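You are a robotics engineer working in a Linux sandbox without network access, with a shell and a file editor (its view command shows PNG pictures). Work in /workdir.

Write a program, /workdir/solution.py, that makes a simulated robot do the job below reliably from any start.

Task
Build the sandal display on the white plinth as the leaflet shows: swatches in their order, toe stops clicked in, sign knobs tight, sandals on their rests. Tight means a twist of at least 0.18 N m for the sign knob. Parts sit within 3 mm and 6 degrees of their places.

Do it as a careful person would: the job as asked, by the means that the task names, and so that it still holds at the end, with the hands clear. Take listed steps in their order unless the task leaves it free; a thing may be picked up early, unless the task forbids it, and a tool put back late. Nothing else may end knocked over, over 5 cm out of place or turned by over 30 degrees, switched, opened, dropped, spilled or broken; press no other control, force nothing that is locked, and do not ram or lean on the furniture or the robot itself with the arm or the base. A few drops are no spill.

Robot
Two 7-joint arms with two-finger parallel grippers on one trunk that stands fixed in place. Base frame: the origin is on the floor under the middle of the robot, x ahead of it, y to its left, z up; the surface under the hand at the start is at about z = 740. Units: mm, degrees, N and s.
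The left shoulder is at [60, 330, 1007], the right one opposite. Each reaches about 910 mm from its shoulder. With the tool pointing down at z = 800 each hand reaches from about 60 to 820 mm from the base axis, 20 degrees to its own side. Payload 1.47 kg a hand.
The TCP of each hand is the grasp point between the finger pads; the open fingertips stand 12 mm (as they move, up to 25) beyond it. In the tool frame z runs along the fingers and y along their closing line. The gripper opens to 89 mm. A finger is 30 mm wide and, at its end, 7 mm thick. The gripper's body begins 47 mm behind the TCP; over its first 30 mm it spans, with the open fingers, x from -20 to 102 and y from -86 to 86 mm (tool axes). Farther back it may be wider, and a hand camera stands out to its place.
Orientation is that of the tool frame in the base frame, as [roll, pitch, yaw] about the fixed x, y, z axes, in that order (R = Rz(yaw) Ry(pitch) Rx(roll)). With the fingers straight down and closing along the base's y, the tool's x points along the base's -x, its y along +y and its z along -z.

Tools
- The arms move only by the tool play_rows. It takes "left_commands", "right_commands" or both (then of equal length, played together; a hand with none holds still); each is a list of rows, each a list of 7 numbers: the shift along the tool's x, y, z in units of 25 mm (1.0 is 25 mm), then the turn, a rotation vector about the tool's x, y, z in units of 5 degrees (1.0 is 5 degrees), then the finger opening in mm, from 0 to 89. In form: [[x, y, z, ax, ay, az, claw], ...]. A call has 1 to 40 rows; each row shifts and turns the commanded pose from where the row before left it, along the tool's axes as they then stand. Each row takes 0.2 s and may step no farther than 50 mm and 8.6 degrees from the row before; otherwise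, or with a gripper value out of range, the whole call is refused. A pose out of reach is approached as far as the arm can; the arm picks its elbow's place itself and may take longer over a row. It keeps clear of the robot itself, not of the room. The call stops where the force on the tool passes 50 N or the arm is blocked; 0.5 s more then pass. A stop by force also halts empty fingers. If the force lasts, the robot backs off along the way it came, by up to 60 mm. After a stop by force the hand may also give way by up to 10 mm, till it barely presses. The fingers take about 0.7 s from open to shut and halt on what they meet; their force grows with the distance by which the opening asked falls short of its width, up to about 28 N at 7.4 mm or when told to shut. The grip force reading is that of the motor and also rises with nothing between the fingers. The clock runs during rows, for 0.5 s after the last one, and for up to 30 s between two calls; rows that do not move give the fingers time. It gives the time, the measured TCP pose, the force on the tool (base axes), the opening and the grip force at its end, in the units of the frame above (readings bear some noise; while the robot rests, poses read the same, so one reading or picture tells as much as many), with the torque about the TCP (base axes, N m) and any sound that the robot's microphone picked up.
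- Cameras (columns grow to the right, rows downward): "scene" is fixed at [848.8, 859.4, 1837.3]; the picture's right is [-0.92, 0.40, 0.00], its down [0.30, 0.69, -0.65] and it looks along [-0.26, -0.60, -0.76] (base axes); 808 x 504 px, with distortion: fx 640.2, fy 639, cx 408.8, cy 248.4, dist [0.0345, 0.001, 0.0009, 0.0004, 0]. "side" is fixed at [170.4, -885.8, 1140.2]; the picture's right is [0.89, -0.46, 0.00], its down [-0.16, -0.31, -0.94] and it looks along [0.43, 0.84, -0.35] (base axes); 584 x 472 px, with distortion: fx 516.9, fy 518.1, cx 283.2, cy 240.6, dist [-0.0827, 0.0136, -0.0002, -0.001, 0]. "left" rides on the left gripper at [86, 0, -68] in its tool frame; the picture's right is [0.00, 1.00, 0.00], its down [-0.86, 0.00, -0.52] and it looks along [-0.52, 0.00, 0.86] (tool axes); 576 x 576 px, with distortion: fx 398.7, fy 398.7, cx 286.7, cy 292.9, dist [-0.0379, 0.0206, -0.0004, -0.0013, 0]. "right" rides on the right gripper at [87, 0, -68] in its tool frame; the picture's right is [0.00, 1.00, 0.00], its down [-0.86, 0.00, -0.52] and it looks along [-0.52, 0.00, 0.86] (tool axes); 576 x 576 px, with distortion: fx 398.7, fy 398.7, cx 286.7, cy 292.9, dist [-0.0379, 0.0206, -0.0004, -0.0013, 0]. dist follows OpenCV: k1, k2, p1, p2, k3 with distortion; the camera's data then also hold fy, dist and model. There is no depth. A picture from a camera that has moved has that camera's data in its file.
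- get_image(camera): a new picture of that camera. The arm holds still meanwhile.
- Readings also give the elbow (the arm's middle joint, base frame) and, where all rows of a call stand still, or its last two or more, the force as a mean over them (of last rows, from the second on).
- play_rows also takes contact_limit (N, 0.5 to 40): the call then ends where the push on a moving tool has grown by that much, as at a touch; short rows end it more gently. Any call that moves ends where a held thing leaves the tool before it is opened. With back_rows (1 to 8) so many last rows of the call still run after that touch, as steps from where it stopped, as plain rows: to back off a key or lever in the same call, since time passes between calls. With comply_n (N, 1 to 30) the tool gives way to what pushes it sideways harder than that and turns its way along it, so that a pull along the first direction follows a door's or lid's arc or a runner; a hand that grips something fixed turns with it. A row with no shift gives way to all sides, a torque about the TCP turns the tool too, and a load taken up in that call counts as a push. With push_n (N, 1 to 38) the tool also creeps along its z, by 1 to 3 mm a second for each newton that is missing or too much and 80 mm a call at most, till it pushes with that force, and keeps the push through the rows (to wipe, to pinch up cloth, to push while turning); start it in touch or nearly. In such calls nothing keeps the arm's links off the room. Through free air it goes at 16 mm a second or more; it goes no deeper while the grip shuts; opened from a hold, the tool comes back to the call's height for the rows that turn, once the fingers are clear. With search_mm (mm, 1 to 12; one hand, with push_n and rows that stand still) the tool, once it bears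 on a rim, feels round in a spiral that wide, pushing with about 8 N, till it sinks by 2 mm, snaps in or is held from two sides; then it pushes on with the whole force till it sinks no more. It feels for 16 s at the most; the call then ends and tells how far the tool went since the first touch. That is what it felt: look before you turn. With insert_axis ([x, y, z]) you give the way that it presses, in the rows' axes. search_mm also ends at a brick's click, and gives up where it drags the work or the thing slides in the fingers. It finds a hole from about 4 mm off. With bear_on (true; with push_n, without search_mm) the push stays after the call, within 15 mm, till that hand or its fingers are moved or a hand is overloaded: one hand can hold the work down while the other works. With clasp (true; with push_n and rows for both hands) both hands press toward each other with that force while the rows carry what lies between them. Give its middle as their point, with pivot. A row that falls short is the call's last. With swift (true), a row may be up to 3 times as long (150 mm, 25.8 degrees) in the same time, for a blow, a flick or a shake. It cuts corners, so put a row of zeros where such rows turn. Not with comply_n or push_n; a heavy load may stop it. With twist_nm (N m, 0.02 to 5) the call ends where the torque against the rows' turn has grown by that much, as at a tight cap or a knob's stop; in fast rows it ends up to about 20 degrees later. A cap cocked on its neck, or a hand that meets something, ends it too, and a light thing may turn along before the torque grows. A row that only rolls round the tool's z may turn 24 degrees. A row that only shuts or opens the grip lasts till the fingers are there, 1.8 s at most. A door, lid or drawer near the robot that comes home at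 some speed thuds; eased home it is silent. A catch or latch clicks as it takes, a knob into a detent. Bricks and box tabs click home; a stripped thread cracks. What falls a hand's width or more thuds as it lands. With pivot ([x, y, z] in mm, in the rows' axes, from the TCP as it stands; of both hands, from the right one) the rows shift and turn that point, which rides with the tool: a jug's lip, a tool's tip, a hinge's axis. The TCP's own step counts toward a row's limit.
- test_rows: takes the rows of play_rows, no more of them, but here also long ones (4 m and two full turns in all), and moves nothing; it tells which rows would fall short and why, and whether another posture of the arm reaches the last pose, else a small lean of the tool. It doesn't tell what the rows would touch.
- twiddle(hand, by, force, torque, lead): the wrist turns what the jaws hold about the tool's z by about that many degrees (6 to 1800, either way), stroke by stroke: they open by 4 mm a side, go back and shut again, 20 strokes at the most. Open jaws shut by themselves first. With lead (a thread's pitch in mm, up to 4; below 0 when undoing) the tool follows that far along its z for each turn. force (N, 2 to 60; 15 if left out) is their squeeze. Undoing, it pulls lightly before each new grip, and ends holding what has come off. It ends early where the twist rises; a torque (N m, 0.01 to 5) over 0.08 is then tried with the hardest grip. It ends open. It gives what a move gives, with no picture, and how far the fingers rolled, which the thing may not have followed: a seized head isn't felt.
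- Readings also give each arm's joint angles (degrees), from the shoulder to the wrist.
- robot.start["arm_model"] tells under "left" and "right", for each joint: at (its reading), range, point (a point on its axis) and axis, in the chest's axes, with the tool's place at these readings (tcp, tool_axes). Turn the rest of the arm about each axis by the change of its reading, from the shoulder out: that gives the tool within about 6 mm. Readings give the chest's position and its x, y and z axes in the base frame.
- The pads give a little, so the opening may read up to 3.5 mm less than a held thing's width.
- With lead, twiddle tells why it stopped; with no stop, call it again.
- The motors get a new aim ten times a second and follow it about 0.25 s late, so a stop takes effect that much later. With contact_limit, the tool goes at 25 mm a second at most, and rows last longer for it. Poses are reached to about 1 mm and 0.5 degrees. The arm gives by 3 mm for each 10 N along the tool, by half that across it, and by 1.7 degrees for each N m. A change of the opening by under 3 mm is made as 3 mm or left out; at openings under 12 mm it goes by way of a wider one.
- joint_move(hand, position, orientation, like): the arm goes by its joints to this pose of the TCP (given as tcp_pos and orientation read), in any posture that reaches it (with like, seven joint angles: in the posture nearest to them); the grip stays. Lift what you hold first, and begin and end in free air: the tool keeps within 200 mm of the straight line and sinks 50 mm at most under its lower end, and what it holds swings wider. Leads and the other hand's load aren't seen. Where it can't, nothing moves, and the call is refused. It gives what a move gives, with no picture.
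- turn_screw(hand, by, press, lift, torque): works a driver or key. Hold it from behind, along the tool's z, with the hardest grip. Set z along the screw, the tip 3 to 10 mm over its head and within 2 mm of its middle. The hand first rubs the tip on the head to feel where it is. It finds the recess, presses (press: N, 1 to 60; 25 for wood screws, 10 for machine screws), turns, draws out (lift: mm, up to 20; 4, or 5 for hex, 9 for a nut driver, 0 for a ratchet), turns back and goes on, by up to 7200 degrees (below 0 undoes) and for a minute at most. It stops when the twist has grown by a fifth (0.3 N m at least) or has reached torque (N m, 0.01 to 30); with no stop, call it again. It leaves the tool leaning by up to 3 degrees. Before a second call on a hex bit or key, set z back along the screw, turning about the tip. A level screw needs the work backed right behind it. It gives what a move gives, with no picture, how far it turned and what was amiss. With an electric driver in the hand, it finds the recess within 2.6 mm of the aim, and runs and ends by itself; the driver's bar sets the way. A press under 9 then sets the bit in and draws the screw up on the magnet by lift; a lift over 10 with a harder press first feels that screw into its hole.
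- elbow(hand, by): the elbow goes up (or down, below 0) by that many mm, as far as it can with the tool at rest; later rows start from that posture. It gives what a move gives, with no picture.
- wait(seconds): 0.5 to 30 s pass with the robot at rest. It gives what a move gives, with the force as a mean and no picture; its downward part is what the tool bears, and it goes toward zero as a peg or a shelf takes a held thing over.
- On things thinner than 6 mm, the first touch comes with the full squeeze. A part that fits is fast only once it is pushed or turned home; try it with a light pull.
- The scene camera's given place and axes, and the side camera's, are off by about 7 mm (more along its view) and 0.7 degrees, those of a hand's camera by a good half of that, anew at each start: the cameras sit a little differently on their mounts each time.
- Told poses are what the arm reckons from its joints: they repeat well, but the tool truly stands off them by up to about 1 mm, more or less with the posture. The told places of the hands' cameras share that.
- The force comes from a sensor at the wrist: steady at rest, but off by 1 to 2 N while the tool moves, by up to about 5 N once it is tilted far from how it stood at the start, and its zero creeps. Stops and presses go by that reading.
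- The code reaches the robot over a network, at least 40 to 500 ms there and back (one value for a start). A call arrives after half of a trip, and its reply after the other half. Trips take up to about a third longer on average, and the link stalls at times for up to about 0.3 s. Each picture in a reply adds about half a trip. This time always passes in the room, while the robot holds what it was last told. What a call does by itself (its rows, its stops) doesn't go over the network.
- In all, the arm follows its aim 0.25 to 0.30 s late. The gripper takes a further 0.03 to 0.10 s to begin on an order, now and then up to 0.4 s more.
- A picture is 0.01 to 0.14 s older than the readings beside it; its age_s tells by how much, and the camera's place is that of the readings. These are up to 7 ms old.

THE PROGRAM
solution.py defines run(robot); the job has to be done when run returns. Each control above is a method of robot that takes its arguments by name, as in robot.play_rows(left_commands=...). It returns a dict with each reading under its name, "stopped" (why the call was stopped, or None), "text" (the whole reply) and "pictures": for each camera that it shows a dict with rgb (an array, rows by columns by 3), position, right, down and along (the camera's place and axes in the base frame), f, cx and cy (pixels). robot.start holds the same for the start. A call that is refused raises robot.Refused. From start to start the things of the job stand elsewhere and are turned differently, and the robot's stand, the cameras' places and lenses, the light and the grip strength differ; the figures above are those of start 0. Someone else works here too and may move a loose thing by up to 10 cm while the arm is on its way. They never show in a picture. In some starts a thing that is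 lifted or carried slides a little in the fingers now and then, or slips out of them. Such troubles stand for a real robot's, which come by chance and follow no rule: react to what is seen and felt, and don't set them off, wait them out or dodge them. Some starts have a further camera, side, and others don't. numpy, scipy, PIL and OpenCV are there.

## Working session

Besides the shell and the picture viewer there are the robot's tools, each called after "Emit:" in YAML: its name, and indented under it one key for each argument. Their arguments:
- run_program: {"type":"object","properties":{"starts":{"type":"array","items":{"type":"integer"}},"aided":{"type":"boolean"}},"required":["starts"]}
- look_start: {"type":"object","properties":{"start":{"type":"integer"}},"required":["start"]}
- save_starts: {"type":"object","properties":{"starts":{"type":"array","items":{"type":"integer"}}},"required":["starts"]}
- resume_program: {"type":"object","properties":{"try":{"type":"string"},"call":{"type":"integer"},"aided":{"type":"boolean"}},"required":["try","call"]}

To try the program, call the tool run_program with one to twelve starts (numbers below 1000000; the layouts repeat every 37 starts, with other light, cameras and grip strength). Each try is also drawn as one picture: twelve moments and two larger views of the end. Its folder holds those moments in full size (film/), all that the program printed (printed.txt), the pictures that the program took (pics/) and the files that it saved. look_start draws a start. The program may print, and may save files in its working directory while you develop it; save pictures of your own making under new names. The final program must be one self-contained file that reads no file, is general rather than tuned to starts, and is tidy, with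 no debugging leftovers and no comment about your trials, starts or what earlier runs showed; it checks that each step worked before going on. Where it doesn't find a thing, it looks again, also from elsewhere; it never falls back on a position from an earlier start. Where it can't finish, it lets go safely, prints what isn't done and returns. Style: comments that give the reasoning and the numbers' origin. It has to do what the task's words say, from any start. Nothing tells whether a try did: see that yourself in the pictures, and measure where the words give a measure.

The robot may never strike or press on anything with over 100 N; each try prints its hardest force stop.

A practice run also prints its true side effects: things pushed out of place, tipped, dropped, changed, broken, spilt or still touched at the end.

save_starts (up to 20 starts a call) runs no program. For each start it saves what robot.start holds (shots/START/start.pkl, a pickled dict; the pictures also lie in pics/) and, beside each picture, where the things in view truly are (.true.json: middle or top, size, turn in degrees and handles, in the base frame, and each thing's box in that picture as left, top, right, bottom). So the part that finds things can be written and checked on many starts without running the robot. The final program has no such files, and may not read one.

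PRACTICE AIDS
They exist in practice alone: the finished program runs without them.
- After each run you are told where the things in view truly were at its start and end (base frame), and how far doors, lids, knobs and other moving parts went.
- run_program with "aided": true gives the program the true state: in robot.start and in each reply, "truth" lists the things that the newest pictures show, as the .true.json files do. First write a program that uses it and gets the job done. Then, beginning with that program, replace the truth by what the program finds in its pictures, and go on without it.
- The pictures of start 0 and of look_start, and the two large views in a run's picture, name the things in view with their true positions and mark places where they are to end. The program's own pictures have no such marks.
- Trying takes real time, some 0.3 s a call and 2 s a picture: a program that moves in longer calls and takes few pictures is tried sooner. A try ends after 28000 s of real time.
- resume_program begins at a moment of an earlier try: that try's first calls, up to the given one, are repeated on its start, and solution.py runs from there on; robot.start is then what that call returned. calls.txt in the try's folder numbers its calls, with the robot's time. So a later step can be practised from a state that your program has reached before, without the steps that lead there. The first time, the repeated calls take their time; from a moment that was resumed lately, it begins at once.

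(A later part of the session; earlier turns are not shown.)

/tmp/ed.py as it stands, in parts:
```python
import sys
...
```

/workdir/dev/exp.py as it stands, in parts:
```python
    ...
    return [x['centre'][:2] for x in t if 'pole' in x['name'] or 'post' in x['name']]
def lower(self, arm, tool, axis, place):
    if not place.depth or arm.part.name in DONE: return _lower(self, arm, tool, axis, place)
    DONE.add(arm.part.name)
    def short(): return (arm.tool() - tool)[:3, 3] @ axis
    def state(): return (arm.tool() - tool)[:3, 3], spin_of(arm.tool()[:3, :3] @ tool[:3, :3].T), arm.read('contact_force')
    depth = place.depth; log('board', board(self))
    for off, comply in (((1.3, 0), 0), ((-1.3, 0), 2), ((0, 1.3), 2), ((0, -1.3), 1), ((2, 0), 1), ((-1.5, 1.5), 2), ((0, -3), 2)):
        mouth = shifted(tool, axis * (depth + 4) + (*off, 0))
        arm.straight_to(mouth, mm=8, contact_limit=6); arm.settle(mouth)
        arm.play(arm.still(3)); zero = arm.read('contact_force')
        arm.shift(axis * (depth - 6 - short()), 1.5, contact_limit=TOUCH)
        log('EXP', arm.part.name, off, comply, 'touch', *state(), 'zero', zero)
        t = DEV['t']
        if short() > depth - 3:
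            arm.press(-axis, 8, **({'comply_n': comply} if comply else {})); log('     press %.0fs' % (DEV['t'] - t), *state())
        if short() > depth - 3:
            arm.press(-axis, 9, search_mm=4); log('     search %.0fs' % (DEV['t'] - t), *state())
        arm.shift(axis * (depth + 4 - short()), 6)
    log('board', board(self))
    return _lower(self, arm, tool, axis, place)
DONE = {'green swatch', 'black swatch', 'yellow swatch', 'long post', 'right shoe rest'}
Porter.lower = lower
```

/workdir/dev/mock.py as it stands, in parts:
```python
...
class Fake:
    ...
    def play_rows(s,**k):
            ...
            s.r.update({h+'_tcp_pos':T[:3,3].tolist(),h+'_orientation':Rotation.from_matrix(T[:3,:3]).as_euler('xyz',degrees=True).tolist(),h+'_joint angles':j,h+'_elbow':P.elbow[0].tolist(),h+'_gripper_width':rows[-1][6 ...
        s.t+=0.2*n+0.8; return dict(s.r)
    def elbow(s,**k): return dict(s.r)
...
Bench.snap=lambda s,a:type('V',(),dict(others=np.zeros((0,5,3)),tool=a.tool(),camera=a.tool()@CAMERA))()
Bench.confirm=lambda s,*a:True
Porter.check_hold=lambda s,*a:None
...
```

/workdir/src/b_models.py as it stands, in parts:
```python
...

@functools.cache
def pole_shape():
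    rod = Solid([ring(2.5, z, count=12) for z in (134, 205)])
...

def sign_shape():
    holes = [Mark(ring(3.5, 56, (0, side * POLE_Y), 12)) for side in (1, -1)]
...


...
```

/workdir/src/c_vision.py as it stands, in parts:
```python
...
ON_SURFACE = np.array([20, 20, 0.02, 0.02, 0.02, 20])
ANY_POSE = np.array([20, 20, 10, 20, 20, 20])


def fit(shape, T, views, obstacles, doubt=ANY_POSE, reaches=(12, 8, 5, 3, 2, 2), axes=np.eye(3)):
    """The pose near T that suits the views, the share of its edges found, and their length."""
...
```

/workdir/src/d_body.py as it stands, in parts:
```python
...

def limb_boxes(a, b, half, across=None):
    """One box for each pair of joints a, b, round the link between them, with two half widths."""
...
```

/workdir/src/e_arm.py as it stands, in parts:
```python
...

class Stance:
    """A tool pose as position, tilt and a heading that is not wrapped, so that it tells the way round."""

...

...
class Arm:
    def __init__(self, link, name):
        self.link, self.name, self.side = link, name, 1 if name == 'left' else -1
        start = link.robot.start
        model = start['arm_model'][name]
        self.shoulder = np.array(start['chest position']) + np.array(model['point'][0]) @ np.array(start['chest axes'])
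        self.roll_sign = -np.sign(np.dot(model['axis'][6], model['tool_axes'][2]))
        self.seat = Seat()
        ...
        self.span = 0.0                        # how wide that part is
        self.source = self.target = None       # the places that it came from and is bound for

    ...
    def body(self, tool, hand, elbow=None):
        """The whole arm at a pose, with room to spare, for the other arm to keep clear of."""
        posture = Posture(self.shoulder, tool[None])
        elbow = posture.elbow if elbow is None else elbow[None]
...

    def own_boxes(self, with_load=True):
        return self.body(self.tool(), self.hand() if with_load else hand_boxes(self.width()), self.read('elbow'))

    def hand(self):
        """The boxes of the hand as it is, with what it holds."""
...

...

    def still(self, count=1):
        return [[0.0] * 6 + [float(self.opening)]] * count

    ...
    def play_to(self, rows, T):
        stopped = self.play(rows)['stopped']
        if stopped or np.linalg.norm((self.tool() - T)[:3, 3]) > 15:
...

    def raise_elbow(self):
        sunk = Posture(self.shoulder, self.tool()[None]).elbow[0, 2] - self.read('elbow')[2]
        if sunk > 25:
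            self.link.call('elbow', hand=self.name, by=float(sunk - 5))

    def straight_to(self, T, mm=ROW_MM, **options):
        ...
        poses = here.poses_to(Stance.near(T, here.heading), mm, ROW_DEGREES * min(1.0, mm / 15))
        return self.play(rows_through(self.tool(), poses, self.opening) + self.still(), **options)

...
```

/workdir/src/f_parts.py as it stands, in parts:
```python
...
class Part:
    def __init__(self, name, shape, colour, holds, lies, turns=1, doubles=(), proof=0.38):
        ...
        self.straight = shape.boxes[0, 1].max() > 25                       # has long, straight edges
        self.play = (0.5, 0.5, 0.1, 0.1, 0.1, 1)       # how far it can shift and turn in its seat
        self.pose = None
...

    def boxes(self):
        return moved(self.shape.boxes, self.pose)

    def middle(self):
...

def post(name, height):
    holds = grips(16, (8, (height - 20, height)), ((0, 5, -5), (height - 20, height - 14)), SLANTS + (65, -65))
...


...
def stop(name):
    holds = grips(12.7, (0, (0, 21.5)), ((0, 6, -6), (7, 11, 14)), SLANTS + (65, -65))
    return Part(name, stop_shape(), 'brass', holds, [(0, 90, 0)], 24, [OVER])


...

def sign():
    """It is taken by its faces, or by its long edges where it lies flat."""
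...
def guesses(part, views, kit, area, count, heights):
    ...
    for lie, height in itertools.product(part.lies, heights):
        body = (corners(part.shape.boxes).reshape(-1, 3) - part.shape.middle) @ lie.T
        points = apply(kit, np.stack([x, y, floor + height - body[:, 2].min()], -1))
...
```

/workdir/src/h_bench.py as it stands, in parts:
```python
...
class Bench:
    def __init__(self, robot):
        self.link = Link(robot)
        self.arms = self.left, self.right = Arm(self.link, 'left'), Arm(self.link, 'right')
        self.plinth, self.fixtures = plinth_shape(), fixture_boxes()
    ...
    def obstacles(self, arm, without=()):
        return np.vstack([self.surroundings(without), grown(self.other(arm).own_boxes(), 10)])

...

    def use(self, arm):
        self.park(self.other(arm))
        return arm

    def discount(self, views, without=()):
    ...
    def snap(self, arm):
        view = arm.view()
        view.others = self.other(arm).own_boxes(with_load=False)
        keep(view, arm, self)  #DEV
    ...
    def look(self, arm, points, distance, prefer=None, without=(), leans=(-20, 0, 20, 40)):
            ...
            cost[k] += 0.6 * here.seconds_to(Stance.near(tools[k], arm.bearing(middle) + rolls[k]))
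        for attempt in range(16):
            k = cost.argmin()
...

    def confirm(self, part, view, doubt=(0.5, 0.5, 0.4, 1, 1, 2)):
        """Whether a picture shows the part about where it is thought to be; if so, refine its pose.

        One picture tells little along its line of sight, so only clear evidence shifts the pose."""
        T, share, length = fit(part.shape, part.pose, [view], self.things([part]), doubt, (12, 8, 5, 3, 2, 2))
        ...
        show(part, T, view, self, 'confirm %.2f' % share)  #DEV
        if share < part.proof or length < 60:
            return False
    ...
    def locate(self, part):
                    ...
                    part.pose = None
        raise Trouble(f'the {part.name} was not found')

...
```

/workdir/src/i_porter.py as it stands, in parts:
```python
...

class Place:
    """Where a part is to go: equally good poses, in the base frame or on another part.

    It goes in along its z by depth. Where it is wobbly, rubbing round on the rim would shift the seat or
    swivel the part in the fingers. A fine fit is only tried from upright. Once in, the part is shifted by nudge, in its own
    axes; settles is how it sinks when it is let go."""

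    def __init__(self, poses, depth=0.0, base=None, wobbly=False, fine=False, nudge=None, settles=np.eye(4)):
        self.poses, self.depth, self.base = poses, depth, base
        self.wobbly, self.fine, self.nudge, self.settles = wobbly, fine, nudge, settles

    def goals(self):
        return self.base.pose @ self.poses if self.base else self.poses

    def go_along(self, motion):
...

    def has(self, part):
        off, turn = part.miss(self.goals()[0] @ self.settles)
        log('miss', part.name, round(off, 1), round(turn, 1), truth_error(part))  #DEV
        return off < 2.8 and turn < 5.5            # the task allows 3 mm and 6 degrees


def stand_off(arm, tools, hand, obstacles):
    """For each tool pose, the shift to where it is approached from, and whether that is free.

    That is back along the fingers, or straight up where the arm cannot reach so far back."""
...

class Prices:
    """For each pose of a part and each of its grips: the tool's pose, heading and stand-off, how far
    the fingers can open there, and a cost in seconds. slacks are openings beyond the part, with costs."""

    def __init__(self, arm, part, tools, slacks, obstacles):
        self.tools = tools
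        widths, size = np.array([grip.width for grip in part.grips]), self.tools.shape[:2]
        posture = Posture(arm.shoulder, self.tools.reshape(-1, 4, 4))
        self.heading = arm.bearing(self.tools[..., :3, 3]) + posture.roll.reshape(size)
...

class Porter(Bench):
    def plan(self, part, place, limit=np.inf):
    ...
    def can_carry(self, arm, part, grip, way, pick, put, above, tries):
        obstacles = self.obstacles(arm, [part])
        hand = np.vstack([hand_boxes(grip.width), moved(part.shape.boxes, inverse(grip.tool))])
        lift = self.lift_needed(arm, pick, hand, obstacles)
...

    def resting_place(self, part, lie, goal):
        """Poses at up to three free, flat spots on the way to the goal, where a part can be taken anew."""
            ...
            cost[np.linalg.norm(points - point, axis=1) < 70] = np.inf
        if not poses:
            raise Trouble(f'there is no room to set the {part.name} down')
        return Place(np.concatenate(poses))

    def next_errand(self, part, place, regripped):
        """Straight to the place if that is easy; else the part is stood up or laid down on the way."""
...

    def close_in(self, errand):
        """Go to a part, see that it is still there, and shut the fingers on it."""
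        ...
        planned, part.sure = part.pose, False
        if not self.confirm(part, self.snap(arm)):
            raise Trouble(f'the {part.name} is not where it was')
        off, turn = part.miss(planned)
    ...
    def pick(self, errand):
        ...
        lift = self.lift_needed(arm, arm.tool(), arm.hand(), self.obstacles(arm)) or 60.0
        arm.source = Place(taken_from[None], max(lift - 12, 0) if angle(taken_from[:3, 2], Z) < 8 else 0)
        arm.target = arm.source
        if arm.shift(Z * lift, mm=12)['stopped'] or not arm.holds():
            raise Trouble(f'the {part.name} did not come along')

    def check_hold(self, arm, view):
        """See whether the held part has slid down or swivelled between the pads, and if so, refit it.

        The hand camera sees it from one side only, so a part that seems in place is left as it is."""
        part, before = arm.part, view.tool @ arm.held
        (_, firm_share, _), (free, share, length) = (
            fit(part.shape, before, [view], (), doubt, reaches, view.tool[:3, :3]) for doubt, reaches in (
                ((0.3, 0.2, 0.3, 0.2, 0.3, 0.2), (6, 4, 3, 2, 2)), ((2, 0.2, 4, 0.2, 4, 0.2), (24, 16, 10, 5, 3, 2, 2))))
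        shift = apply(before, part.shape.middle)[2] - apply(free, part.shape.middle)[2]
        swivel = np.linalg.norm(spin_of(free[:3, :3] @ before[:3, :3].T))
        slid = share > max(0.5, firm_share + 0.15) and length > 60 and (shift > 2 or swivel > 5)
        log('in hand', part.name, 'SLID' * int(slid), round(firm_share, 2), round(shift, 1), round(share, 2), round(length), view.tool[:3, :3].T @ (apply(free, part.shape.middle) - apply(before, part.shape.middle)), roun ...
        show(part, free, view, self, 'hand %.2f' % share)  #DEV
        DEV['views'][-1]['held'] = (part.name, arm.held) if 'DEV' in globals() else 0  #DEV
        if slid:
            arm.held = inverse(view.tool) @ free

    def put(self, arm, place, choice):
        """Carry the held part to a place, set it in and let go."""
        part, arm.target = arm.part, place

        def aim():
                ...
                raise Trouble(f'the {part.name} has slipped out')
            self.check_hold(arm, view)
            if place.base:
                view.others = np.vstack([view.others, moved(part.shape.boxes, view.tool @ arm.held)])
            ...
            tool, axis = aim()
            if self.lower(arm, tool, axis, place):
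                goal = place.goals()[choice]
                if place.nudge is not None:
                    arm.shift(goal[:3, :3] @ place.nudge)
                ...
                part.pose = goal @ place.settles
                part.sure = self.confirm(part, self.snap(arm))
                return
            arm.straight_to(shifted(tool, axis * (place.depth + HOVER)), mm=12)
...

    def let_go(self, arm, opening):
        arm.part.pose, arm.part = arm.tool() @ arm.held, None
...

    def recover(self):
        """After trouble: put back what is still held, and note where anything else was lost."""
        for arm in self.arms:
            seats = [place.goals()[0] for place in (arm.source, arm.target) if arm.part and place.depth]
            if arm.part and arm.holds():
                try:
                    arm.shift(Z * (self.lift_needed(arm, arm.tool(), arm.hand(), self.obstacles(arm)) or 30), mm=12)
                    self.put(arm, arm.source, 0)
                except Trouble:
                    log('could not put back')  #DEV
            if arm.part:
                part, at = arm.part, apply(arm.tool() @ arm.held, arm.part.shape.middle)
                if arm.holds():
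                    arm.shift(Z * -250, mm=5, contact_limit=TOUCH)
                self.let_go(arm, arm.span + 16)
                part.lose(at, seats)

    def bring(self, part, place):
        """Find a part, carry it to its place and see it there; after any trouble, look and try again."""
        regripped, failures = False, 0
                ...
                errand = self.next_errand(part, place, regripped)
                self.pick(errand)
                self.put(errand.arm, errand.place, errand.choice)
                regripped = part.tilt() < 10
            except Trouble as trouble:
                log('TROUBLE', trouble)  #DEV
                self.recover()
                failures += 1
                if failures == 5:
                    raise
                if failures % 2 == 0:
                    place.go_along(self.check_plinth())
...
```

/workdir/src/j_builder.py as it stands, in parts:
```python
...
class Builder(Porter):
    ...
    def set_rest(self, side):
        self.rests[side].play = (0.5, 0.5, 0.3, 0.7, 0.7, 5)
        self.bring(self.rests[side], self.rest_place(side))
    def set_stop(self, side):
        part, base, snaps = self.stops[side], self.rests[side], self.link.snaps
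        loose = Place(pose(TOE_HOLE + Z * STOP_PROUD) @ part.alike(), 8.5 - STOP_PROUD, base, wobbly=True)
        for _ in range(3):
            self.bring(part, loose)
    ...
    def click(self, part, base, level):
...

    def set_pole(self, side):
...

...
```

```bash
cd /workdir; cat > /tmp/e1.py <<'E'
exec(open('/tmp/ed.py').read())
between(B,'@functools.cache\ndef stop_shape','def sign_shape','''STOP_HEIGHT = 22.0


@functools.cache
def stop_shape():
    """The origin is at the shoulder, which comes to lie on the rest; the pin points down.

    Brass mirrors what is near it, so its edges are matched without regard to colour."""
    profile = [(6.4, 0), (6.4, 19.5), (5.9, 20.9), (5, 21.8), (3.9, STOP_HEIGHT)]
    return Shape([turned_solid(profile, None), turned_solid([(2.2, -8.5), (2.9, -6), (2.9, 0)], None)],
                 np.vstack([drum(6.4, (0, STOP_HEIGHT)), box((-3, 3), (-3, 3), (-8.5, 0))]), spacing=1.5)


''')
sub(F,"holds = grips(12.7, (0, (0, 21.5)), ((0, 6, -6), (7, 11, 14)), SLANTS + (65, -65))\n    return Part(name, stop_shape(), 'brass', holds, [(0, 90, 0)], 24, [OVER])",
 "holds = grips(12.7, (0, (0, 19.5)), ((0, 6, -6), (7, 11, 13)), SLANTS + (65, -65))\n    return Part(name, stop_shape(), 'brass', holds, [(0, 90, 0)], 24, [OVER], proof=0.42)")
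sub(F,"self.play = (0.5, 0.5, 0.1, 0.1, 0.1, 1)       # how far it can shift and turn in its seat","self.play = (1.5, 1.5, 0.1, 0.1, 0.1, 1)       # how far it may be shifted and turned in its seat")
sub(J,"self.rests[side].play = (0.5, 0.5, 0.3, 0.7, 0.7, 5)","self.rests[side].play = (1.5, 1.5, 0.3, 1, 0.7, 5)")
sub(J,"TOE_HOLE + Z * (24 + STOP_PROUD)","TOE_HOLE + Z * (STOP_HEIGHT + STOP_PROUD)")
sub(J,"""        loose = Place(pose(TOE_HOLE + Z * STOP_PROUD) @ part.alike(), 8.5 - STOP_PROUD, base, wobbly=True)
""","""        # Of the pin's 8.5 mm, 4.5 are put in; that keeps it up, and it drops the rest of its way by itself.
        loose = Place(pose(TOE_HOLE + Z * 4) @ part.alike(), 4.5, base, wobbly=True, yields=True, lean=15,
                      settles=pose(Z * (STOP_PROUD - 4)))
""")
sub(H,"doubt=(0.5, 0.5, 0.4, 1, 1, 2)):","doubt=(1.2, 1.2, 0.4, 1, 1, 2), more=0.0):")
sub(H,"One picture tells little along its line of sight, so only clear evidence shifts the pose.","One picture tells little along its line of sight, so the part's height is mostly kept.")
sub(H,"if share < part.proof or length < 60:","if share < part.proof + more or length < 60:")
sub(H,"""        self.arms = self.left, self.right = Arm(self.link, 'left'), Arm(self.link, 'right')""","""        self.arms = self.left, self.right = [Arm(self.link, name, self.surroundings) for name in ('left', 'right')]""")
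sub(H,"raise Trouble(f'the {part.name} was not found')","raise Lost(f'the {part.name} was not found')")
# body
sub(Dd,"def limb_boxes(",'''class Chain:
    """An arm's seven joints, as robot.start describes them."""

    def __init__(self, model, chest):
        self.zero, self.points = np.array(model['at']), apply(chest, model['point'])
        self.axes = np.array(model['axis']) @ chest[:3, :3].T
        self.tool = chest @ pose(model['tcp'], Rotation.from_matrix(np.transpose(model['tool_axes'])).as_matrix())

    def at(self, angles):
        """The joints' points and axes, and the tool's pose."""
        turns = pose(self.points, spin(self.axes * (angles - self.zero)[:, None])) @ pose(-self.points)
        motions = np.array(list(itertools.accumulate(turns, np.matmul)))
        points, axes = (np.einsum('nij,nj->ni', motions[:, :3, :3], v) for v in (self.points, self.axes))
        return points + motions[:, :3, 3], axes, motions[-1] @ self.tool

    def forearms(self, angles, rows):
        """The forearm's box now and after each row. The arm follows rows with the least motion of its joints."""
        points, axes, tool = self.at(angles)
        goal, joints = tool, [(points[3], points[5], axes[5])]
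        for row in np.array(rows):
            for _ in range(2):
                goal = goal @ pose(12.5 * row[:3], spin(2.5 * row[3:6]))
                # A turn counts as the way of a point 200 mm off; the damping is for a stretched arm.
                miss = np.r_[(goal - tool)[:3, 3], 200 * np.radians(spin_of(goal[:3, :3] @ tool[:3, :3].T))]
                rates = np.c_[np.cross(axes, tool[:3, 3] - points), 200 * axes]
                angles = angles + np.degrees(rates @ np.linalg.solve(rates.T @ rates + 25 * np.eye(6), miss))
                points, axes, tool = self.at(angles)
            joints.append((points[3], points[5], axes[5]))
        return forearm_boxes(*np.swapaxes(joints, 0, 1))


def forearm_boxes(elbows, wrists, hinges):
    """The forearm is 44 mm in radius, and wider along the wrist's hinge, which it holds from one side."""
    return limb_boxes(elbows, wrists, (78, 44), hinges)


def limb_boxes(''')
between(Dd,"    def boxes(self):\n        \"\"\"The forearm","\n\nclass Chain","""    def boxes(self):
        return forearm_boxes(self.elbow, self.wrist, self.hinge)
""")
# arm
sub(Ee,'''class Stance:''','''class Lost(Trouble):
    """A part was not found anywhere on the table."""


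class Stance:''')
sub(Ee,"""    def __init__(self, link, name):
        self.link, self.name, self.side = link, name, 1 if name == 'left' else -1
        start = link.robot.start
        model = start['arm_model'][name]
        self.shoulder = np.array(start['chest position']) + np.array(model['point'][0]) @ np.array(start['chest axes'])
""","""    def __init__(self, link, name, surroundings):
        self.link, self.name, self.side = link, name, 1 if name == 'left' else -1
        self.surroundings, start = surroundings, link.robot.start
        model = start['arm_model'][name]
        self.chain = Chain(model, pose(start['chest position'], np.transpose(start['chest axes'])))
        self.shoulder = self.chain.points[0]
""")
sub(Ee,"""    def still(self, count=1):""",'''    def play_clear(self, rows, **options):
        """Ways are planned for a raised elbow. Where it would have sunk so far that the forearm comes
        near something, stop and raise it; the forearm's box has some 8 mm to spare."""
        for room in (3, -8, -8, -8):
            gaps = clearance(self.chain.forearms(self.read('joint angles'), rows)[:, None], self.surroundings())
            tight = np.nonzero(gaps[1:] < min(room, gaps[0] - 1))[0]
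            if not len(tight):
                return self.play(rows, **options)
            log('  forearm', self.name, gaps.round().astype(int).tolist())  #DEV
            free, rows = rows[:max(tight[0] - 1, 0)], rows[max(tight[0] - 1, 0):]
            if free and self.play(free + [[0.0] * 6 + free[-1][6:]] * 2, **options)['stopped']:
                return self.link.reading
            self.raise_elbow(0)
        raise Trouble(f'the {self.name} forearm would meet something')

    def still(self, count=1):''')
sub(Ee,"stopped = self.play(rows)['stopped']","stopped = self.play_clear(rows)['stopped']")
sub(Ee,"""    def raise_elbow(self):""","""    def raise_elbow(self, slack=20):""")
sub(Ee,"""        if sunk > 25:
            self.link.call('elbow', hand=self.name, by=float(sunk - 5))""","""        if sunk > slack:
            self.link.call('elbow', hand=self.name, by=float(max(sunk, 5)))""")
sub(Ee,"return self.play(rows_through(self.tool(), poses, self.opening) + self.still(), **options)","return self.play_clear(rows_through(self.tool(), poses, self.opening) + self.still(), **options)")
# porter
between(I,"class Place:","    def goals(self)",'''class Place:
    """Where a part is to go: equally good poses, in the base frame or on another part, its base.

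    It goes in along its z by depth. Where it is wobbly, rubbing round on the rim would shift the seat
    or swivel the part in the fingers; where it yields, not even a touch is felt. A fine fit is only
    tried from upright. Once in, the part is shifted by nudge, in its own axes; settles is how it sinks
    when it is let go, and lean how many degrees it may then be off (the task allows 6)."""

    def __init__(self, poses, depth=0.0, base=None, wobbly=False, yields=False, fine=False, nudge=None,
                 settles=np.eye(4), lean=5.5):
        self.poses, self.depth, self.base, self.wobbly, self.yields = poses, depth, base, wobbly, yields
        self.fine, self.nudge, self.settles, self.lean = fine, nudge, settles, lean

''')
between(I,"    def has(self, part):","\n\ndef stand_off",'''    def has(self, part):
        """The task allows 3 mm. In a seat, all that counts is that the part is down in it."""
        goal = self.goals()[0] @ self.settles
        off, turn = part.miss(goal)
        proud = (part.middle() - apply(goal, part.shape.middle))[2]
        log('miss', part.name, round(off, 1), round(proud, 1), round(turn, 1), truth_error(part))  #DEV
        return off < (4.5 if self.depth else 2.8) and proud < 2.5 and turn < self.lean
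''')
sub(I,"""            if self.lower(arm, tool, axis, place):
                goal = place.goals()[choice]
""","""            # A part may have slid in the fingers unseen, so it counts as in once it is well down.
            # The look after letting go decides, and a closer one if there is any doubt.
            short = self.lower(arm, tool, axis, place)
            if short < (min(0.55 * place.depth, 7) if place.depth else 9):
                goal = place.goals()[choice]
""")
sub(I,"part.sure = self.confirm(part, self.snap(arm))\n","part.sure = short < 1.6 and self.confirm(part, self.snap(arm), more=0.14)\n")
between(I,"    def lower(self","    def let_go",'''    def lower(self, arm, tool, axis, place):
        """Bring the tool down along the axis to a pose, feeling for the mouth of the seat.

        Returns how far the part stays short of its seat."""
        def short():
            return (arm.tool() - tool)[:3, 3] @ axis

        def descend(to, mm, limit=TOUCH):
            arm.shift(axis * (to - short()), mm, contact_limit=limit)
            if not arm.holds():
                raise Trouble(f'the {arm.part.name} has slipped out')

        def enters():
            descend(0 if place.yields else depth - 6, 1.5)
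            log('  touch', round(short(), 1), 'of', depth, (arm.tool() - tool)[:3, 3], arm.read('contact_force'))  #DEV
            return short() < depth - 3 and not (place.yields and self.toe_height(arm, place.base) < level - 1.6)

        depth, mouth = place.depth, shifted(tool, axis * (place.depth + 4))
        arm.straight_to(mouth, mm=8, contact_limit=6)
        arm.settle(mouth)
        level = self.toe_height(arm, place.base) if place.yields else None
        entered = enters() or not depth
        if place.wobbly:
            # Taps in rings, 1.3 mm apart: about the play of the pins in their holes.
            taps = list(np.vstack([ring(1.3 * k, 0, count=5 * k) for k in (1, 2, 3)]) @ spin(swing(Z, axis)).T)
            while taps and not entered:
                arm.shift(axis * (depth + 2.5 - short()))
                arm.settle(shifted(tool, axis * (depth + 2.5) + taps.pop(0)))
                entered = enters()
            if not entered:
                return depth
        elif not entered:
            # A chamfer leads the part in if the hand gives way; the spiral might drag the loose board.
            arm.press(-axis, 8, comply_n=2)
            log('  give', round(short(), 1), (arm.tool() - tool)[:3, 3])  #DEV
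            if short() > depth - 3:
                arm.press(-axis, 9, search_mm=4)
                log('  search', round(short(), 1), (arm.tool() - tool)[:3, 3])  #DEV
        if depth > 6 and 1.5 < short() < depth - 3:
            descend(-3, 4 if depth > 12 else 1.5, 5)
            if short() > min(0.55 * depth, 7):
                arm.press(-axis, 11, search_mm=1.5)
        log('  seated', round(short(), 1), (arm.tool() - tool)[:3, 3], arm.read('contact_force'))  #DEV
        return short()

    def toe_height(self, arm, base):
        """A rest's toe gives way to 2 N, so only a picture tells that a pin has missed its hole."""
        view = self.snap(arm)
        view.others = np.vstack([view.others, moved(arm.part.shape.boxes, view.tool @ arm.held)])
        T, share, _ = fit(base.shape, base.pose, [view], self.things([base]), (0.2, 0.5, 1, 0.5, 3, 1), (16, 10, 5, 3, 2, 2))
        log('  toe', round(share, 2), apply(T, TOE_HOLE) - apply(base.pose, TOE_HOLE))  #DEV
        show(base, T, view, self, 'toe %.2f' % share)  #DEV
        if share < base.proof:
            raise Trouble(f'the {base.name} is not where it was')
        return apply(T, TOE_HOLE)[2]

''')
sub(I,"""                failures += 1
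                if failures == 5:
                    raise
""","""                failures += 3 if isinstance(trouble, Lost) else 1
                if failures > 5:
                    raise
""")
sub(J,"""    def set_pole(self, side):
""","""    def set_pole(self, side):
        self.check_plinth()
""")
E
python /tmp/e1.py; grep -n "colour" src/h_bench.py src/f_parts.py | head -30
```

```text
src/h_bench.py:242:            count = 8 if alike[0].colour == 'black' else 2 + len(alike)
src/h_bench.py:299:        rivals = {other.shape: other for other in self.parts if other.colour == part.colour == 'black' and not other.sure}
src/h_bench.py:303:            near = [other for other in self.parts if other.pose is not None and other.colour == part.colour == 'black'
src/h_bench.py:306:            if not part.colour:
src/h_bench.py:310:            if part.colour and (share < 0.5 or not part.sure):
src/h_bench.py:352:            offers = sightings(part, views, self.kit, self.things(), area, 6 if part.colour == 'black' else 3, fallen=True)
src/h_bench.py:389:    """The colours of the five dots in the leaflet's plan, or None if they are not clear.
src/f_parts.py:52:    def __init__(self, name, shape, colour, holds, lies, turns=1, doubles=(), proof=0.38):
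src/f_parts.py:56:        self.name, self.shape, self.colour, self.turns, self.proof = name, shape, colour, turns, proof
src/f_parts.py:135:def swatch(colour):
src/f_parts.py:138:    return Part(f'{colour} swatch', swatch_shape(colour), colour, holds, [UP, (0, 27, 0), (0, 90, 0)], 24, [OVER])
src/f_parts.py:200:    """Resting poses, at these heights over the table, whose footprints cover the part's colour in the views."""
src/f_parts.py:211:            votes += view.sample(view.colour(part.colour), view.project(points)) * shown
src/f_parts.py:230:def straight_edges(views, colour, shortest, longest):
src/f_parts.py:234:        images = [view.rgb[..., 0], view.rgb[..., 2]] + ([view.colour(colour) * 90] if colour else [])
src/f_parts.py:268:    edges = straight_edges(views, part.colour, 0.35 * length, 1.15 * length)
src/f_parts.py:303:            if part.colour:
src/f_parts.py:304:                score[at:at + 3000] += 0.5 * view.sample(view.colour(part.colour), inner).mean(1)
src/f_parts.py:344:    poses = guesses(part, views, kit, area, count, (0, 18, 36) if fallen else (0,)) if part.colour else []
src/f_parts.py:349:        if part.straight and not part.colour:
```

```bash
cd /workdir; cat > /tmp/e2.py <<'E'
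exec(open('/tmp/ed.py').read())
between(F,"def post(name, height):","def sign():",'''def crosswise(width, heights):
    """Grips square to a bar, for when it lies; the fingertips stop 2.5 mm short of what it lies on."""
    tips = (width / 2 - 2.5, 2.5 - width / 2)
    return [grip for z in heights for grip in grips(width, (width / 2, (z - 10, z + 10)), (tips, (z,)), (90, -90, 78, -78, 102, -102))]


def post(name, height):
    holds = grips(16, (8, (height - 20, height)), ((0, 5, -5), (height - 20, height - 14)), SLANTS + (65, -65))
    return Part(name, post_shape(height), None, holds + crosswise(16, (10, height / 2, height - 10)), [(0, 90, 0)], 4, [OVER])


def rest(name):
    """It is taken across its plate; on its side by the plate's faces, and on its back by the boss."""
    holds = [grip for x, cost in ((7, 0), (-20, 2), (30, 2), (-55, 8), (62, 8)) for grip in both_ways(
        54, (13, (-8, 0)), ((0,), (-11,)), SLANTS[:9], pose((x, 0, rest_top(x))), cost)]
    for x, roll in itertools.product((-80, -40, 40, 75), (90, -90)):
        frame = pose((x, 0, rest_top(x) - 4), spin(Y * -REST_SLOPE) @ spin(X * roll))
        holds += both_ways(8, (13, (10, 27)), ((0,), (6,)), SLANTS[:7], frame, 12)
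    for frame in (pose(R=spin(OVER)), pose(R=spin(OVER)) @ ACROSS):
        holds += both_ways(31, (13, (-14, 0)), ((0,), (-12,)), SLANTS[:7], frame, 12)
    return Part(name, rest_shape(), 'brown', holds, [(0, -1, 0), (0, 20, 0), (90, 0, 0), (-90, 0, 0), (0, 189, 0)])


def stop(name):
    holds = grips(12.7, (0, (0, 19.5)), ((0, 3, -3, 6, -6), (7, 11, 13)), SLANTS + (65, -65)) + crosswise(12.7, (10,))
    return Part(name, stop_shape(), 'brass', holds, [(0, 90, 0)], 24, [OVER], proof=0.42)


def pole(name):
    holds = [grip for z, cost in ((110, 0), (85, 2), (60, 6)) for grip in grips(
        12, (6, (z, z + 20)), ((0, 3, -3, 6, -6), (z,)), SLANTS[5:] + (65, -65), cost=cost)]
    return Part(name, pole_shape(), None, holds + crosswise(12, (15, 40, 70, 100, 124)), [(0, 90, 0)], 4, [OVER])


''')
between(Ee,"    def own_boxes(","    def hand(self)",'''    def own_boxes(self):
        return self.body(self.tool(), hand_boxes(self.width()), self.read('elbow'))

''')
sub(H,"own_boxes(with_load=False)","own_boxes()")
sub(H,"""    def use(self, arm):
        self.park(self.other(arm))
""","""    def use(self, arm):
        if not self.other(arm).part:
            self.park(self.other(arm))
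""")
sub(Ee,"self.source = self.target = None       # the places that it came from and is bound for","self.seats, self.fallback = [], None   # where it may slide to if it slips, and where it goes after trouble")
between(I,"class Prices:","        posture = Posture",'''class Prices:
    """For each pose of a part and each of some grips: the tool's pose, heading and stand-off, how far
    the fingers can open there, and a cost in seconds. slacks are openings beyond the part, with costs."""

    def __init__(self, arm, holds, tools, slacks, obstacles):
        self.tools = tools
        widths, size = np.array([grip.width for grip in holds]), self.tools.shape[:2]
''')
sub(I,"""        self.fine, self.nudge, self.settles, self.lean = fine, nudge, settles, lean
""","""        self.fine, self.nudge, self.settles, self.lean = fine, nudge, settles, lean
""")
sub(I,"\n\ndef stand_off",'''

class Stopover(Place):
    """Poses at which a part can be gripped anew: lying somewhere, or in mid-air by the other hand.

    onward is what the rest of the way then costs, for each arm that brings it, pose and grip."""

    def __init__(self, poses, onward=0.0, in_air=False):
        super().__init__(poses)
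        self.onward, self.in_air = onward, in_air


def stand_off''')
sub(I,'''    def __init__(self, poses, depth=0.0, base=None, wobbly=False, yields''','''    onward, in_air = 0.0, False

    def __init__(self, poses, depth=0.0, base=None, wobbly=False, yields''')
between(I,"class Porter(Bench):","        for attempt in range(16):",'''def cheapest(costs, count):
    order = np.argsort(costs)[:count]
    return order[np.isfinite(costs[order])]


class Porter(Bench):
    def taking(self, part, poses, holds):
        """Each arm's prices for gripping the part at some poses."""
        tools = poses[:, None] @ np.array([grip.closing_in for grip in holds])
        obstacles = [self.surroundings([part])] + [grown(arm.own_boxes(), 10) for arm in self.arms if arm.part]
        return [Prices(arm, holds, tools, () if arm.part else ((16, 0), (8, 4)), np.vstack(obstacles)) for arm in self.arms]

    def giving(self, part, place):
        """Each arm's prices for setting the part in, and for each goal the shift to where it hovers first."""
        tools = place.goals()[:, None] @ np.array([grip.tool for grip in part.grips])
        above = np.array([way_in(goal, place.depth) for goal in place.goals()]) * (place.depth + HOVER)
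        giving = [Prices(arm, part.grips, tools, ((10, 0),), self.surroundings([part])) for arm in self.arms]
        for arm, prices in zip(self.arms, giving):
            hovering = Posture(arm.shoulder, shifted(tools, above[:, None]).reshape(-1, 4, 4))
            prices.cost += 4 * hovering.strain().reshape(tools.shape[:2]) + [grip.cost for grip in part.grips]
        return giving, above

    def plan(self, part, place, limit=np.inf):
        """The cheapest errand that brings a part to a place, or None."""
        starts = part.pose @ part.alike()
        taking, (giving, above) = self.taking(part, starts, part.grips), self.giving(part, place)
        # The hand turns by 40 degrees a second, and a change of arms takes a few seconds.
        total = np.array([(a.cost + np.abs(a.heading - arm.stance().heading) / 80 + 4 * self.parked(arm))[:, None]
                          + b.cost + np.abs(a.heading[:, None] - b.heading) / 40
                          for arm, a, b in zip(self.arms, taking, giving)]) + place.onward
''')
sub(I,"""        obstacles = self.obstacles(arm, [part])
        hand = np.vstack([hand_boxes(grip.width), moved""","""        obstacles = self.surroundings([part]) if self.other(arm).part else self.obstacles(arm, [part])
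        hand = np.vstack([hand_boxes(grip.width), moved""")
sub(I,"""        if not poses:
            raise Trouble(f'there is no room to set the {part.name} down')
        return Place(np.concatenate(poses))
""","""        return np.concatenate(poses) if poses else None
""")
between(I,"    def resting_place(","        body = (corners",'''    def resting_poses(self, part, lie, goal):
        """Poses at up to three free, flat spots on the way to the goal."""
''')
between(I,"    def next_errand(","    def close_in(",'''    def last_grips(self, part, place):
        """For each arm, the best 20 of the grips that can set the part in, and their costs."""
        costs = [prices.cost.min(0) for prices in self.giving(part, place)[0]]
        return [([part.grips[k] for k in cheapest(cost, 20)], cost[cheapest(cost, 20)]) for cost in costs]

    def lying_stopover(self, part, place):
        """Where a bar, which does not stand by itself, can be laid so that it can be taken at a slant."""
        poses = self.resting_poses(part, spin(Y * 90), place.goals()[0])
        poses = (poses[:, None] @ pose(R=spin([UP, Z * 180])))
        onward = np.full(len(poses), np.inf)
        for side, (holds, costs) in enumerate(self.last_grips(part, place)):
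            if holds:
                prices = self.taking(part, poses.reshape(-1, 4, 4), holds)[side]
                onward = np.minimum(onward, (prices.cost + costs).reshape(len(poses), -1).min(1))
        return Stopover(poses.reshape(-1, 4, 4), np.repeat(onward, 2)[:, None])

    def meeting(self, part, place):
        """Poses in mid-air, tried at random, in which the other hand can take the part as it needs it."""
        def strains(arm, tools):
            strain = Posture(arm.shoulder, tools.reshape(-1, 4, 4)).strain().reshape(tools.shape[:-2])
            return np.where(tools[..., 2, 2] < 0.05, 8 * strain + 2 * tools[..., 2, 2], np.inf)

        def sweep(grip, tool):
            """What the hand takes up as it comes to a grip or leaves it."""
            return np.vstack([moved(hand_boxes(grip.width, grip.width + 16), backed(tool, mm)) for mm in (0, APPROACH)])

        dice = np.random.default_rng(int(self.link.reading['t']))
        points = dice.uniform((360, -160, self.kit[2, 3] + 170), (500, 160, self.kit[2, 3] + 300), (1500, 3))
        poses = pose(points, Rotation.random(len(points), dice).as_matrix()) @ pose(-part.shape.middle)
        firsts, lasts = self.taking(part, part.pose @ part.alike(), part.grips), self.last_grips(part, place)
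        offers = []
        for side, giver in enumerate(self.arms):
            taker, (holds, costs) = self.other(giver), lasts[1 - side]
            takes = [(grip, turn @ grip.tool, cost) for turn in part.alike()[::max(1, part.turns // 4)]
                     for grip, cost in zip(holds, costs)]
            if not takes:
                continue
            hands = np.array([sweep(grip, tool) for grip, tool, _ in takes])
            tools = poses[:, None] @ np.array([tool for _, tool, _ in takes])
            onward = strains(taker, tools) + strains(taker, backed(tools, APPROACH)) + [cost for *_, cost in takes]
            for k in cheapest(firsts[side].cost.min(0) + [grip.cost for grip in part.grips], 30):
                grip = part.grips[k]
                apart = np.where(clearance(hands, sweep(grip, grip.tool)) > 16, onward, np.inf)
                for j in cheapest(apart.min(1) + strains(giver, poses @ grip.tool), 3):
                    bodies = [arm.body(tool, HAND_BOXES) for arm, tool in (
                        (giver, poses[j] @ grip.tool), (taker, backed(tools[j, apart[j].argmin()], APPROACH / 2)))]
                    if clearance(bodies[0][None], bodies[1])[0] > 24:
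                        offers.append((side, poses[j], k, apart[j].min()))
        onward = np.full((2, 1, len(offers), len(part.grips)), np.inf)
        for j, (side, _, k, cost) in enumerate(offers):
            onward[side, 0, j, k] = cost
        log('meeting offers', len(offers))  #DEV
        return Stopover(np.array([offer[1] for offer in offers]), onward, in_air=True)

    def next_errand(self, part, place, regripped):
        """Straight to the place if that is easy; else by way of a stopover, where it is gripped anew."""
        def choices():
            if not (place.fine and part.tilt() > 10):
                yield place, np.inf if regripped or not part.stands else 28
            if part.stands:
                yield Stopover(self.resting_poses(part, np.eye(3), place.goals()[0])), np.inf
                yield place, np.inf
                yield Stopover(self.resting_poses(part, spin(Y * 90), place.goals()[0])), np.inf
            elif part.turns > 2:
                yield self.lying_stopover(part, place), np.inf
            if part.shape.size.max() > 100:
                yield self.meeting(part, place), np.inf

        for stop_at, limit in choices():
            errand = len(stop_at.poses) and self.plan(part, stop_at, limit)
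            if errand:
                return errand
        raise Trouble(f'no grip brings the {part.name} to its place')

''')
sub(I,"        return np.concatenate(poses) if poses else None\n","        return np.reshape(poses, (-1, 4, 4))\n")
sub(I,"if not self.confirm(part, self.snap(arm)):\n            raise Trouble(f'the {part.name} is not where it was')",
 "if not self.confirm(part, self.snap(arm), IN_A_HAND if self.other(arm).part else STANDING):\n            raise Trouble(f'the {part.name} is not where it was')")
sub(H,"doubt=(1.2, 1.2, 0.4, 1, 1, 2), more=0.0):","doubt=STANDING, more=0.0):")
sub(C,"ANY_POSE = np.array([20, 20, 10, 20, 20, 20])\n","ANY_POSE = np.array([20, 20, 10, 20, 20, 20])\nSTANDING = np.array([1.2, 1.2, 0.4, 1, 1, 2])              # of a part that has been seen before\nIN_A_HAND = np.array([1.5, 1.5, 1.5, 2, 2, 2])\n")
sub(I,"""        arm.source = Place(taken_from[None], max(lift - 12, 0) if angle(taken_from[:3, 2], Z) < 8 else 0)
        arm.target = arm.source
        if arm.shift(Z * lift, mm=12)['stopped'] or not arm.holds():
            raise Trouble(f'the {part.name} did not come along')
""",'''        source = Place(taken_from[None], max(lift - 12, 0) if angle(taken_from[:3, 2], Z) < 8 else 0)
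        arm.fallback, arm.seats = (source, 0), [taken_from] if source.depth else []
        if arm.shift(Z * lift, mm=12)['stopped'] or not arm.holds():
            raise Trouble(f'the {part.name} did not come along')

    def pass_on(self, errand, place):
        """Hold the part out to the other hand; returns that hand's errand."""
        giver, part = errand.arm, errand.part
        self.go(giver, errand.place.goals()[errand.choice] @ inverse(giver.held))
        self.check_hold(giver, self.snap(giver))
        part.pose = giver.tool() @ giver.held
        errand = self.plan(part, place)
        if not errand:
            raise Trouble(f'the other hand cannot take the {part.name} over')
        self.close_in(errand)
        errand.arm.fallback, errand.arm.seats = (place, errand.choice), []
        self.let_go(giver, giver.span + 10)
        self.park(giver)
        part.pose = None
        return errand
''')
sub(I,"""        part, before = arm.part, view.tool @ arm.held
""","""        part, before = arm.part, view.tool @ arm.held
        if not arm.holds():
            raise Trouble(f'the {part.name} has slipped out')
""")
sub(I,"""            if not arm.holds():
                raise Trouble(f'the {part.name} has slipped out')
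            self.check_hold(arm, view)
""","""            self.check_hold(arm, view)
""")
sub(I,"        part, arm.target = arm.part, place\n","        part = arm.part\n        arm.seats = arm.seats[:1] + ([place.goals()[0]] if place.depth else [])\n")
between(I,"    def recover(self):","    def bring(",'''    def recover(self):
        """After trouble: put back what is still held, and note where anything else was lost."""
        for arm in self.arms:
            if arm.part and arm.holds():
                try:
                    self.use(arm)
                    arm.part.pose = None
                    arm.shift(Z * (self.lift_needed(arm, arm.tool(), arm.hand(), self.obstacles(arm)) or 30), mm=12)
                    self.put(arm, *arm.fallback)
                except Trouble:
                    log('could not put back')  #DEV
            if arm.part:
                part, at = arm.part, apply(arm.tool() @ arm.held, arm.part.shape.middle)
                if arm.holds():
                    arm.shift(Z * -300, mm=5, contact_limit=TOUCH)
                self.let_go(arm, arm.span + 16)
                part.lose(at, arm.seats)

''')
sub(I,"""                self.pick(errand)
                self.put(""","""                self.pick(errand)
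                if errand.place.in_air:
                    errand = self.pass_on(errand, place)
                self.put(""")
E
python /tmp/e2.py; grep -n "source\|\.target\|with_load" src/*.py; cat > /tmp/p.py <<'E'
s=open('/workdir/dev/mock.py').read()
s=s.replace("Bench.confirm=lambda s,*a:True","Bench.confirm=lambda s,*a,**k:True\nBench.check_plinth=lambda s:np.eye(4)\nPorter.toe_height=lambda s,*a:0\nArm.play_clear=Arm.play")
s=s.replace("s.t+=0.2*n+0.8; return","s.t+=0.2*n+0.8; s.r['t']=s.t; return")
open('/workdir/dev/mock.py','w').write(s)
E
python /tmp/p.py; V=1 python dev/mock.py 4 2>&1 | tail -40 | cut -c1-200
```

```text
src/i_porter.py:304:        source = Place(taken_from[None], max(lift - 12, 0) if angle(taken_from[:3, 2], Z) < 8 else 0)
src/i_porter.py:305:        arm.fallback, arm.seats = (source, 0), [taken_from] if source.depth else []
    gripped right sign pole 0.0 12 
      touch 21.0 of 27 [ 0.  0. 21.] [0. 0. 0.]
      seated -3.0 [ 0.  0. -3.] [0. 0. 0.]
    miss right sign pole 0.0 0.0 0.0 
    miss sign 366.1 -175.5 100.0 
    meeting offers 40
    plan sign left 23.7 grip 56 [ 21.51 -21.21  28.  ] 90 open 72.0 headings -83 -95 way True
    gripped sign 0.0 56 
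    plan sign right 9.3 grip 14 [ -0.   -37.69  53.98] 30 open 30.0 headings 35 107 way True
    gripped sign 0.0 14 
      touch 64.5 of 70.5 [ 0.  -0.  64.5] [0. 0. 0.]
      seated -3.0 [ 0. -0. -3.] [0. 0. 0.]
    miss sign 0.0 0.0 0.0 
    miss left sign knob 459.1 -221.5 0.0 
    plan left sign knob left 7.0 grip 27 [ 6.53  0.   37.38] 15 open 43.0 headings 8 53 way True
    gripped left sign knob 0.0 27 
      touch 2.5 of 8.5 [0.  0.  2.5] [0. 0. 0.]
      seated -3.0 [ 0.  0. -3.] [0. 0. 0.]
    miss left sign knob 0.0 0.0 0.0 
    stroke left 0 160 -160
    miss right sign knob 459.1 -221.5 0.0 
    plan right sign knob left 3.1 grip 27 [-6.53  0.   34.38] 15 open 43.0 headings 14 5 way True
    gripped right sign knob 0.0 27 
      touch 2.5 of 8.5 [-0.   0.   2.5] [0. 0. 0.]
      seated -3.0 [-0.  0. -3.] [0. 0. 0.]
    miss right sign knob 0.0 0.0 0.0 
    stroke right 0 160 -160
    miss left sandal 200.9 -102.5 15.4 
    plan left sandal left 4.0 grip 51 [33.    1.8  29.64] 0 open 67.0 headings -5 3 way True
    gripped left sandal 0.0 51 
      touch -6.0 of 0.0 [ 0.  0. -6.] [0. 0. 0.]
      seated -6.0 [ 0.  0. -6.] [0. 0. 0.]
    miss left sandal 0.0 0.0 0.0 
    miss right sandal 212.5 -132.5 179.0 
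    plan right sandal right 8.1 grip 51 [33.   -1.8  29.64] 0 open 67.0 headings 4 176 way True
    gripped right sandal 0.0 51 
      touch -6.0 of 0.0 [-0. -0. -6.] [0. 0. 0.]
      seated -6.0 [-0. -0. -6.] [0. 0. 0.]
    miss right sandal 0.0 0.0 0.0 
4 [495.  95.] cpu 35 t 664 calls 398 22 blswR reswR grswR blswR blswR blswR yeswR tihoR tic shpoL lopoL shreL shreL tostL tostL sipoL sipoR sig siknL siknL lesaL risaR
```

```bash
cd /workdir && ls && ls src dev && wc -l src/* && cat mk.sh
```

```text
__pycache__
dev
mk.sh
pics
runs
shots
solution.py
src
start0
v
dev:
ba.py
exp.py
full.py
geo.py
ins.py
lib.py
meas.py
mini.py
mock.py
mockall.sh
opt.py
run_survey.py
shows.py

src:
a_geometry.py
b_models.py
c_vision.py
d_body.py
e_arm.py
f_parts.py
h_bench.py
i_porter.py
j_builder.py
z_run.py
   150 src/a_geometry.py
   268 src/b_models.py
   338 src/c_vision.py
   133 src/d_body.py
   326 src/e_arm.py
   364 src/f_parts.py
   414 src/h_bench.py
   483 src/i_porter.py
   305 src/j_builder.py
    14 src/z_run.py
  2795 total
#!/bin/bash
# mk.sh            final build (no #DEV lines)
# mk.sh dev [last [run-folder step]]   development build
cd /workdir
if [ "$1" = dev ]; then
  cat src/[0a-y]_*.py dev/full.py > solution.py
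  [ -n "$2" ] && [ "$2" != all ] && echo "LAST = $2" >> solution.py
  [ -n "$3" ] && python - "$3" "$4" <<'PY'
import pickle,sys,zlib,base64
D=pickle.load(open('runs/%s/data.pkl'%sys.argv[1],'rb')); k=int(sys.argv[2]); s=D['states'][k]
open('solution.py','a').write('RESUME = %r\n'%base64.b64encode(zlib.compress(pickle.dumps((k,s,D['start'])))).decode())
print('resume at call',s['call'])
PY
else
  cat src/[0a-z]_*.py | grep -v '#DEV$' > solution.py
fi
python -m py_compile solution.py && wc -l solution.py
```

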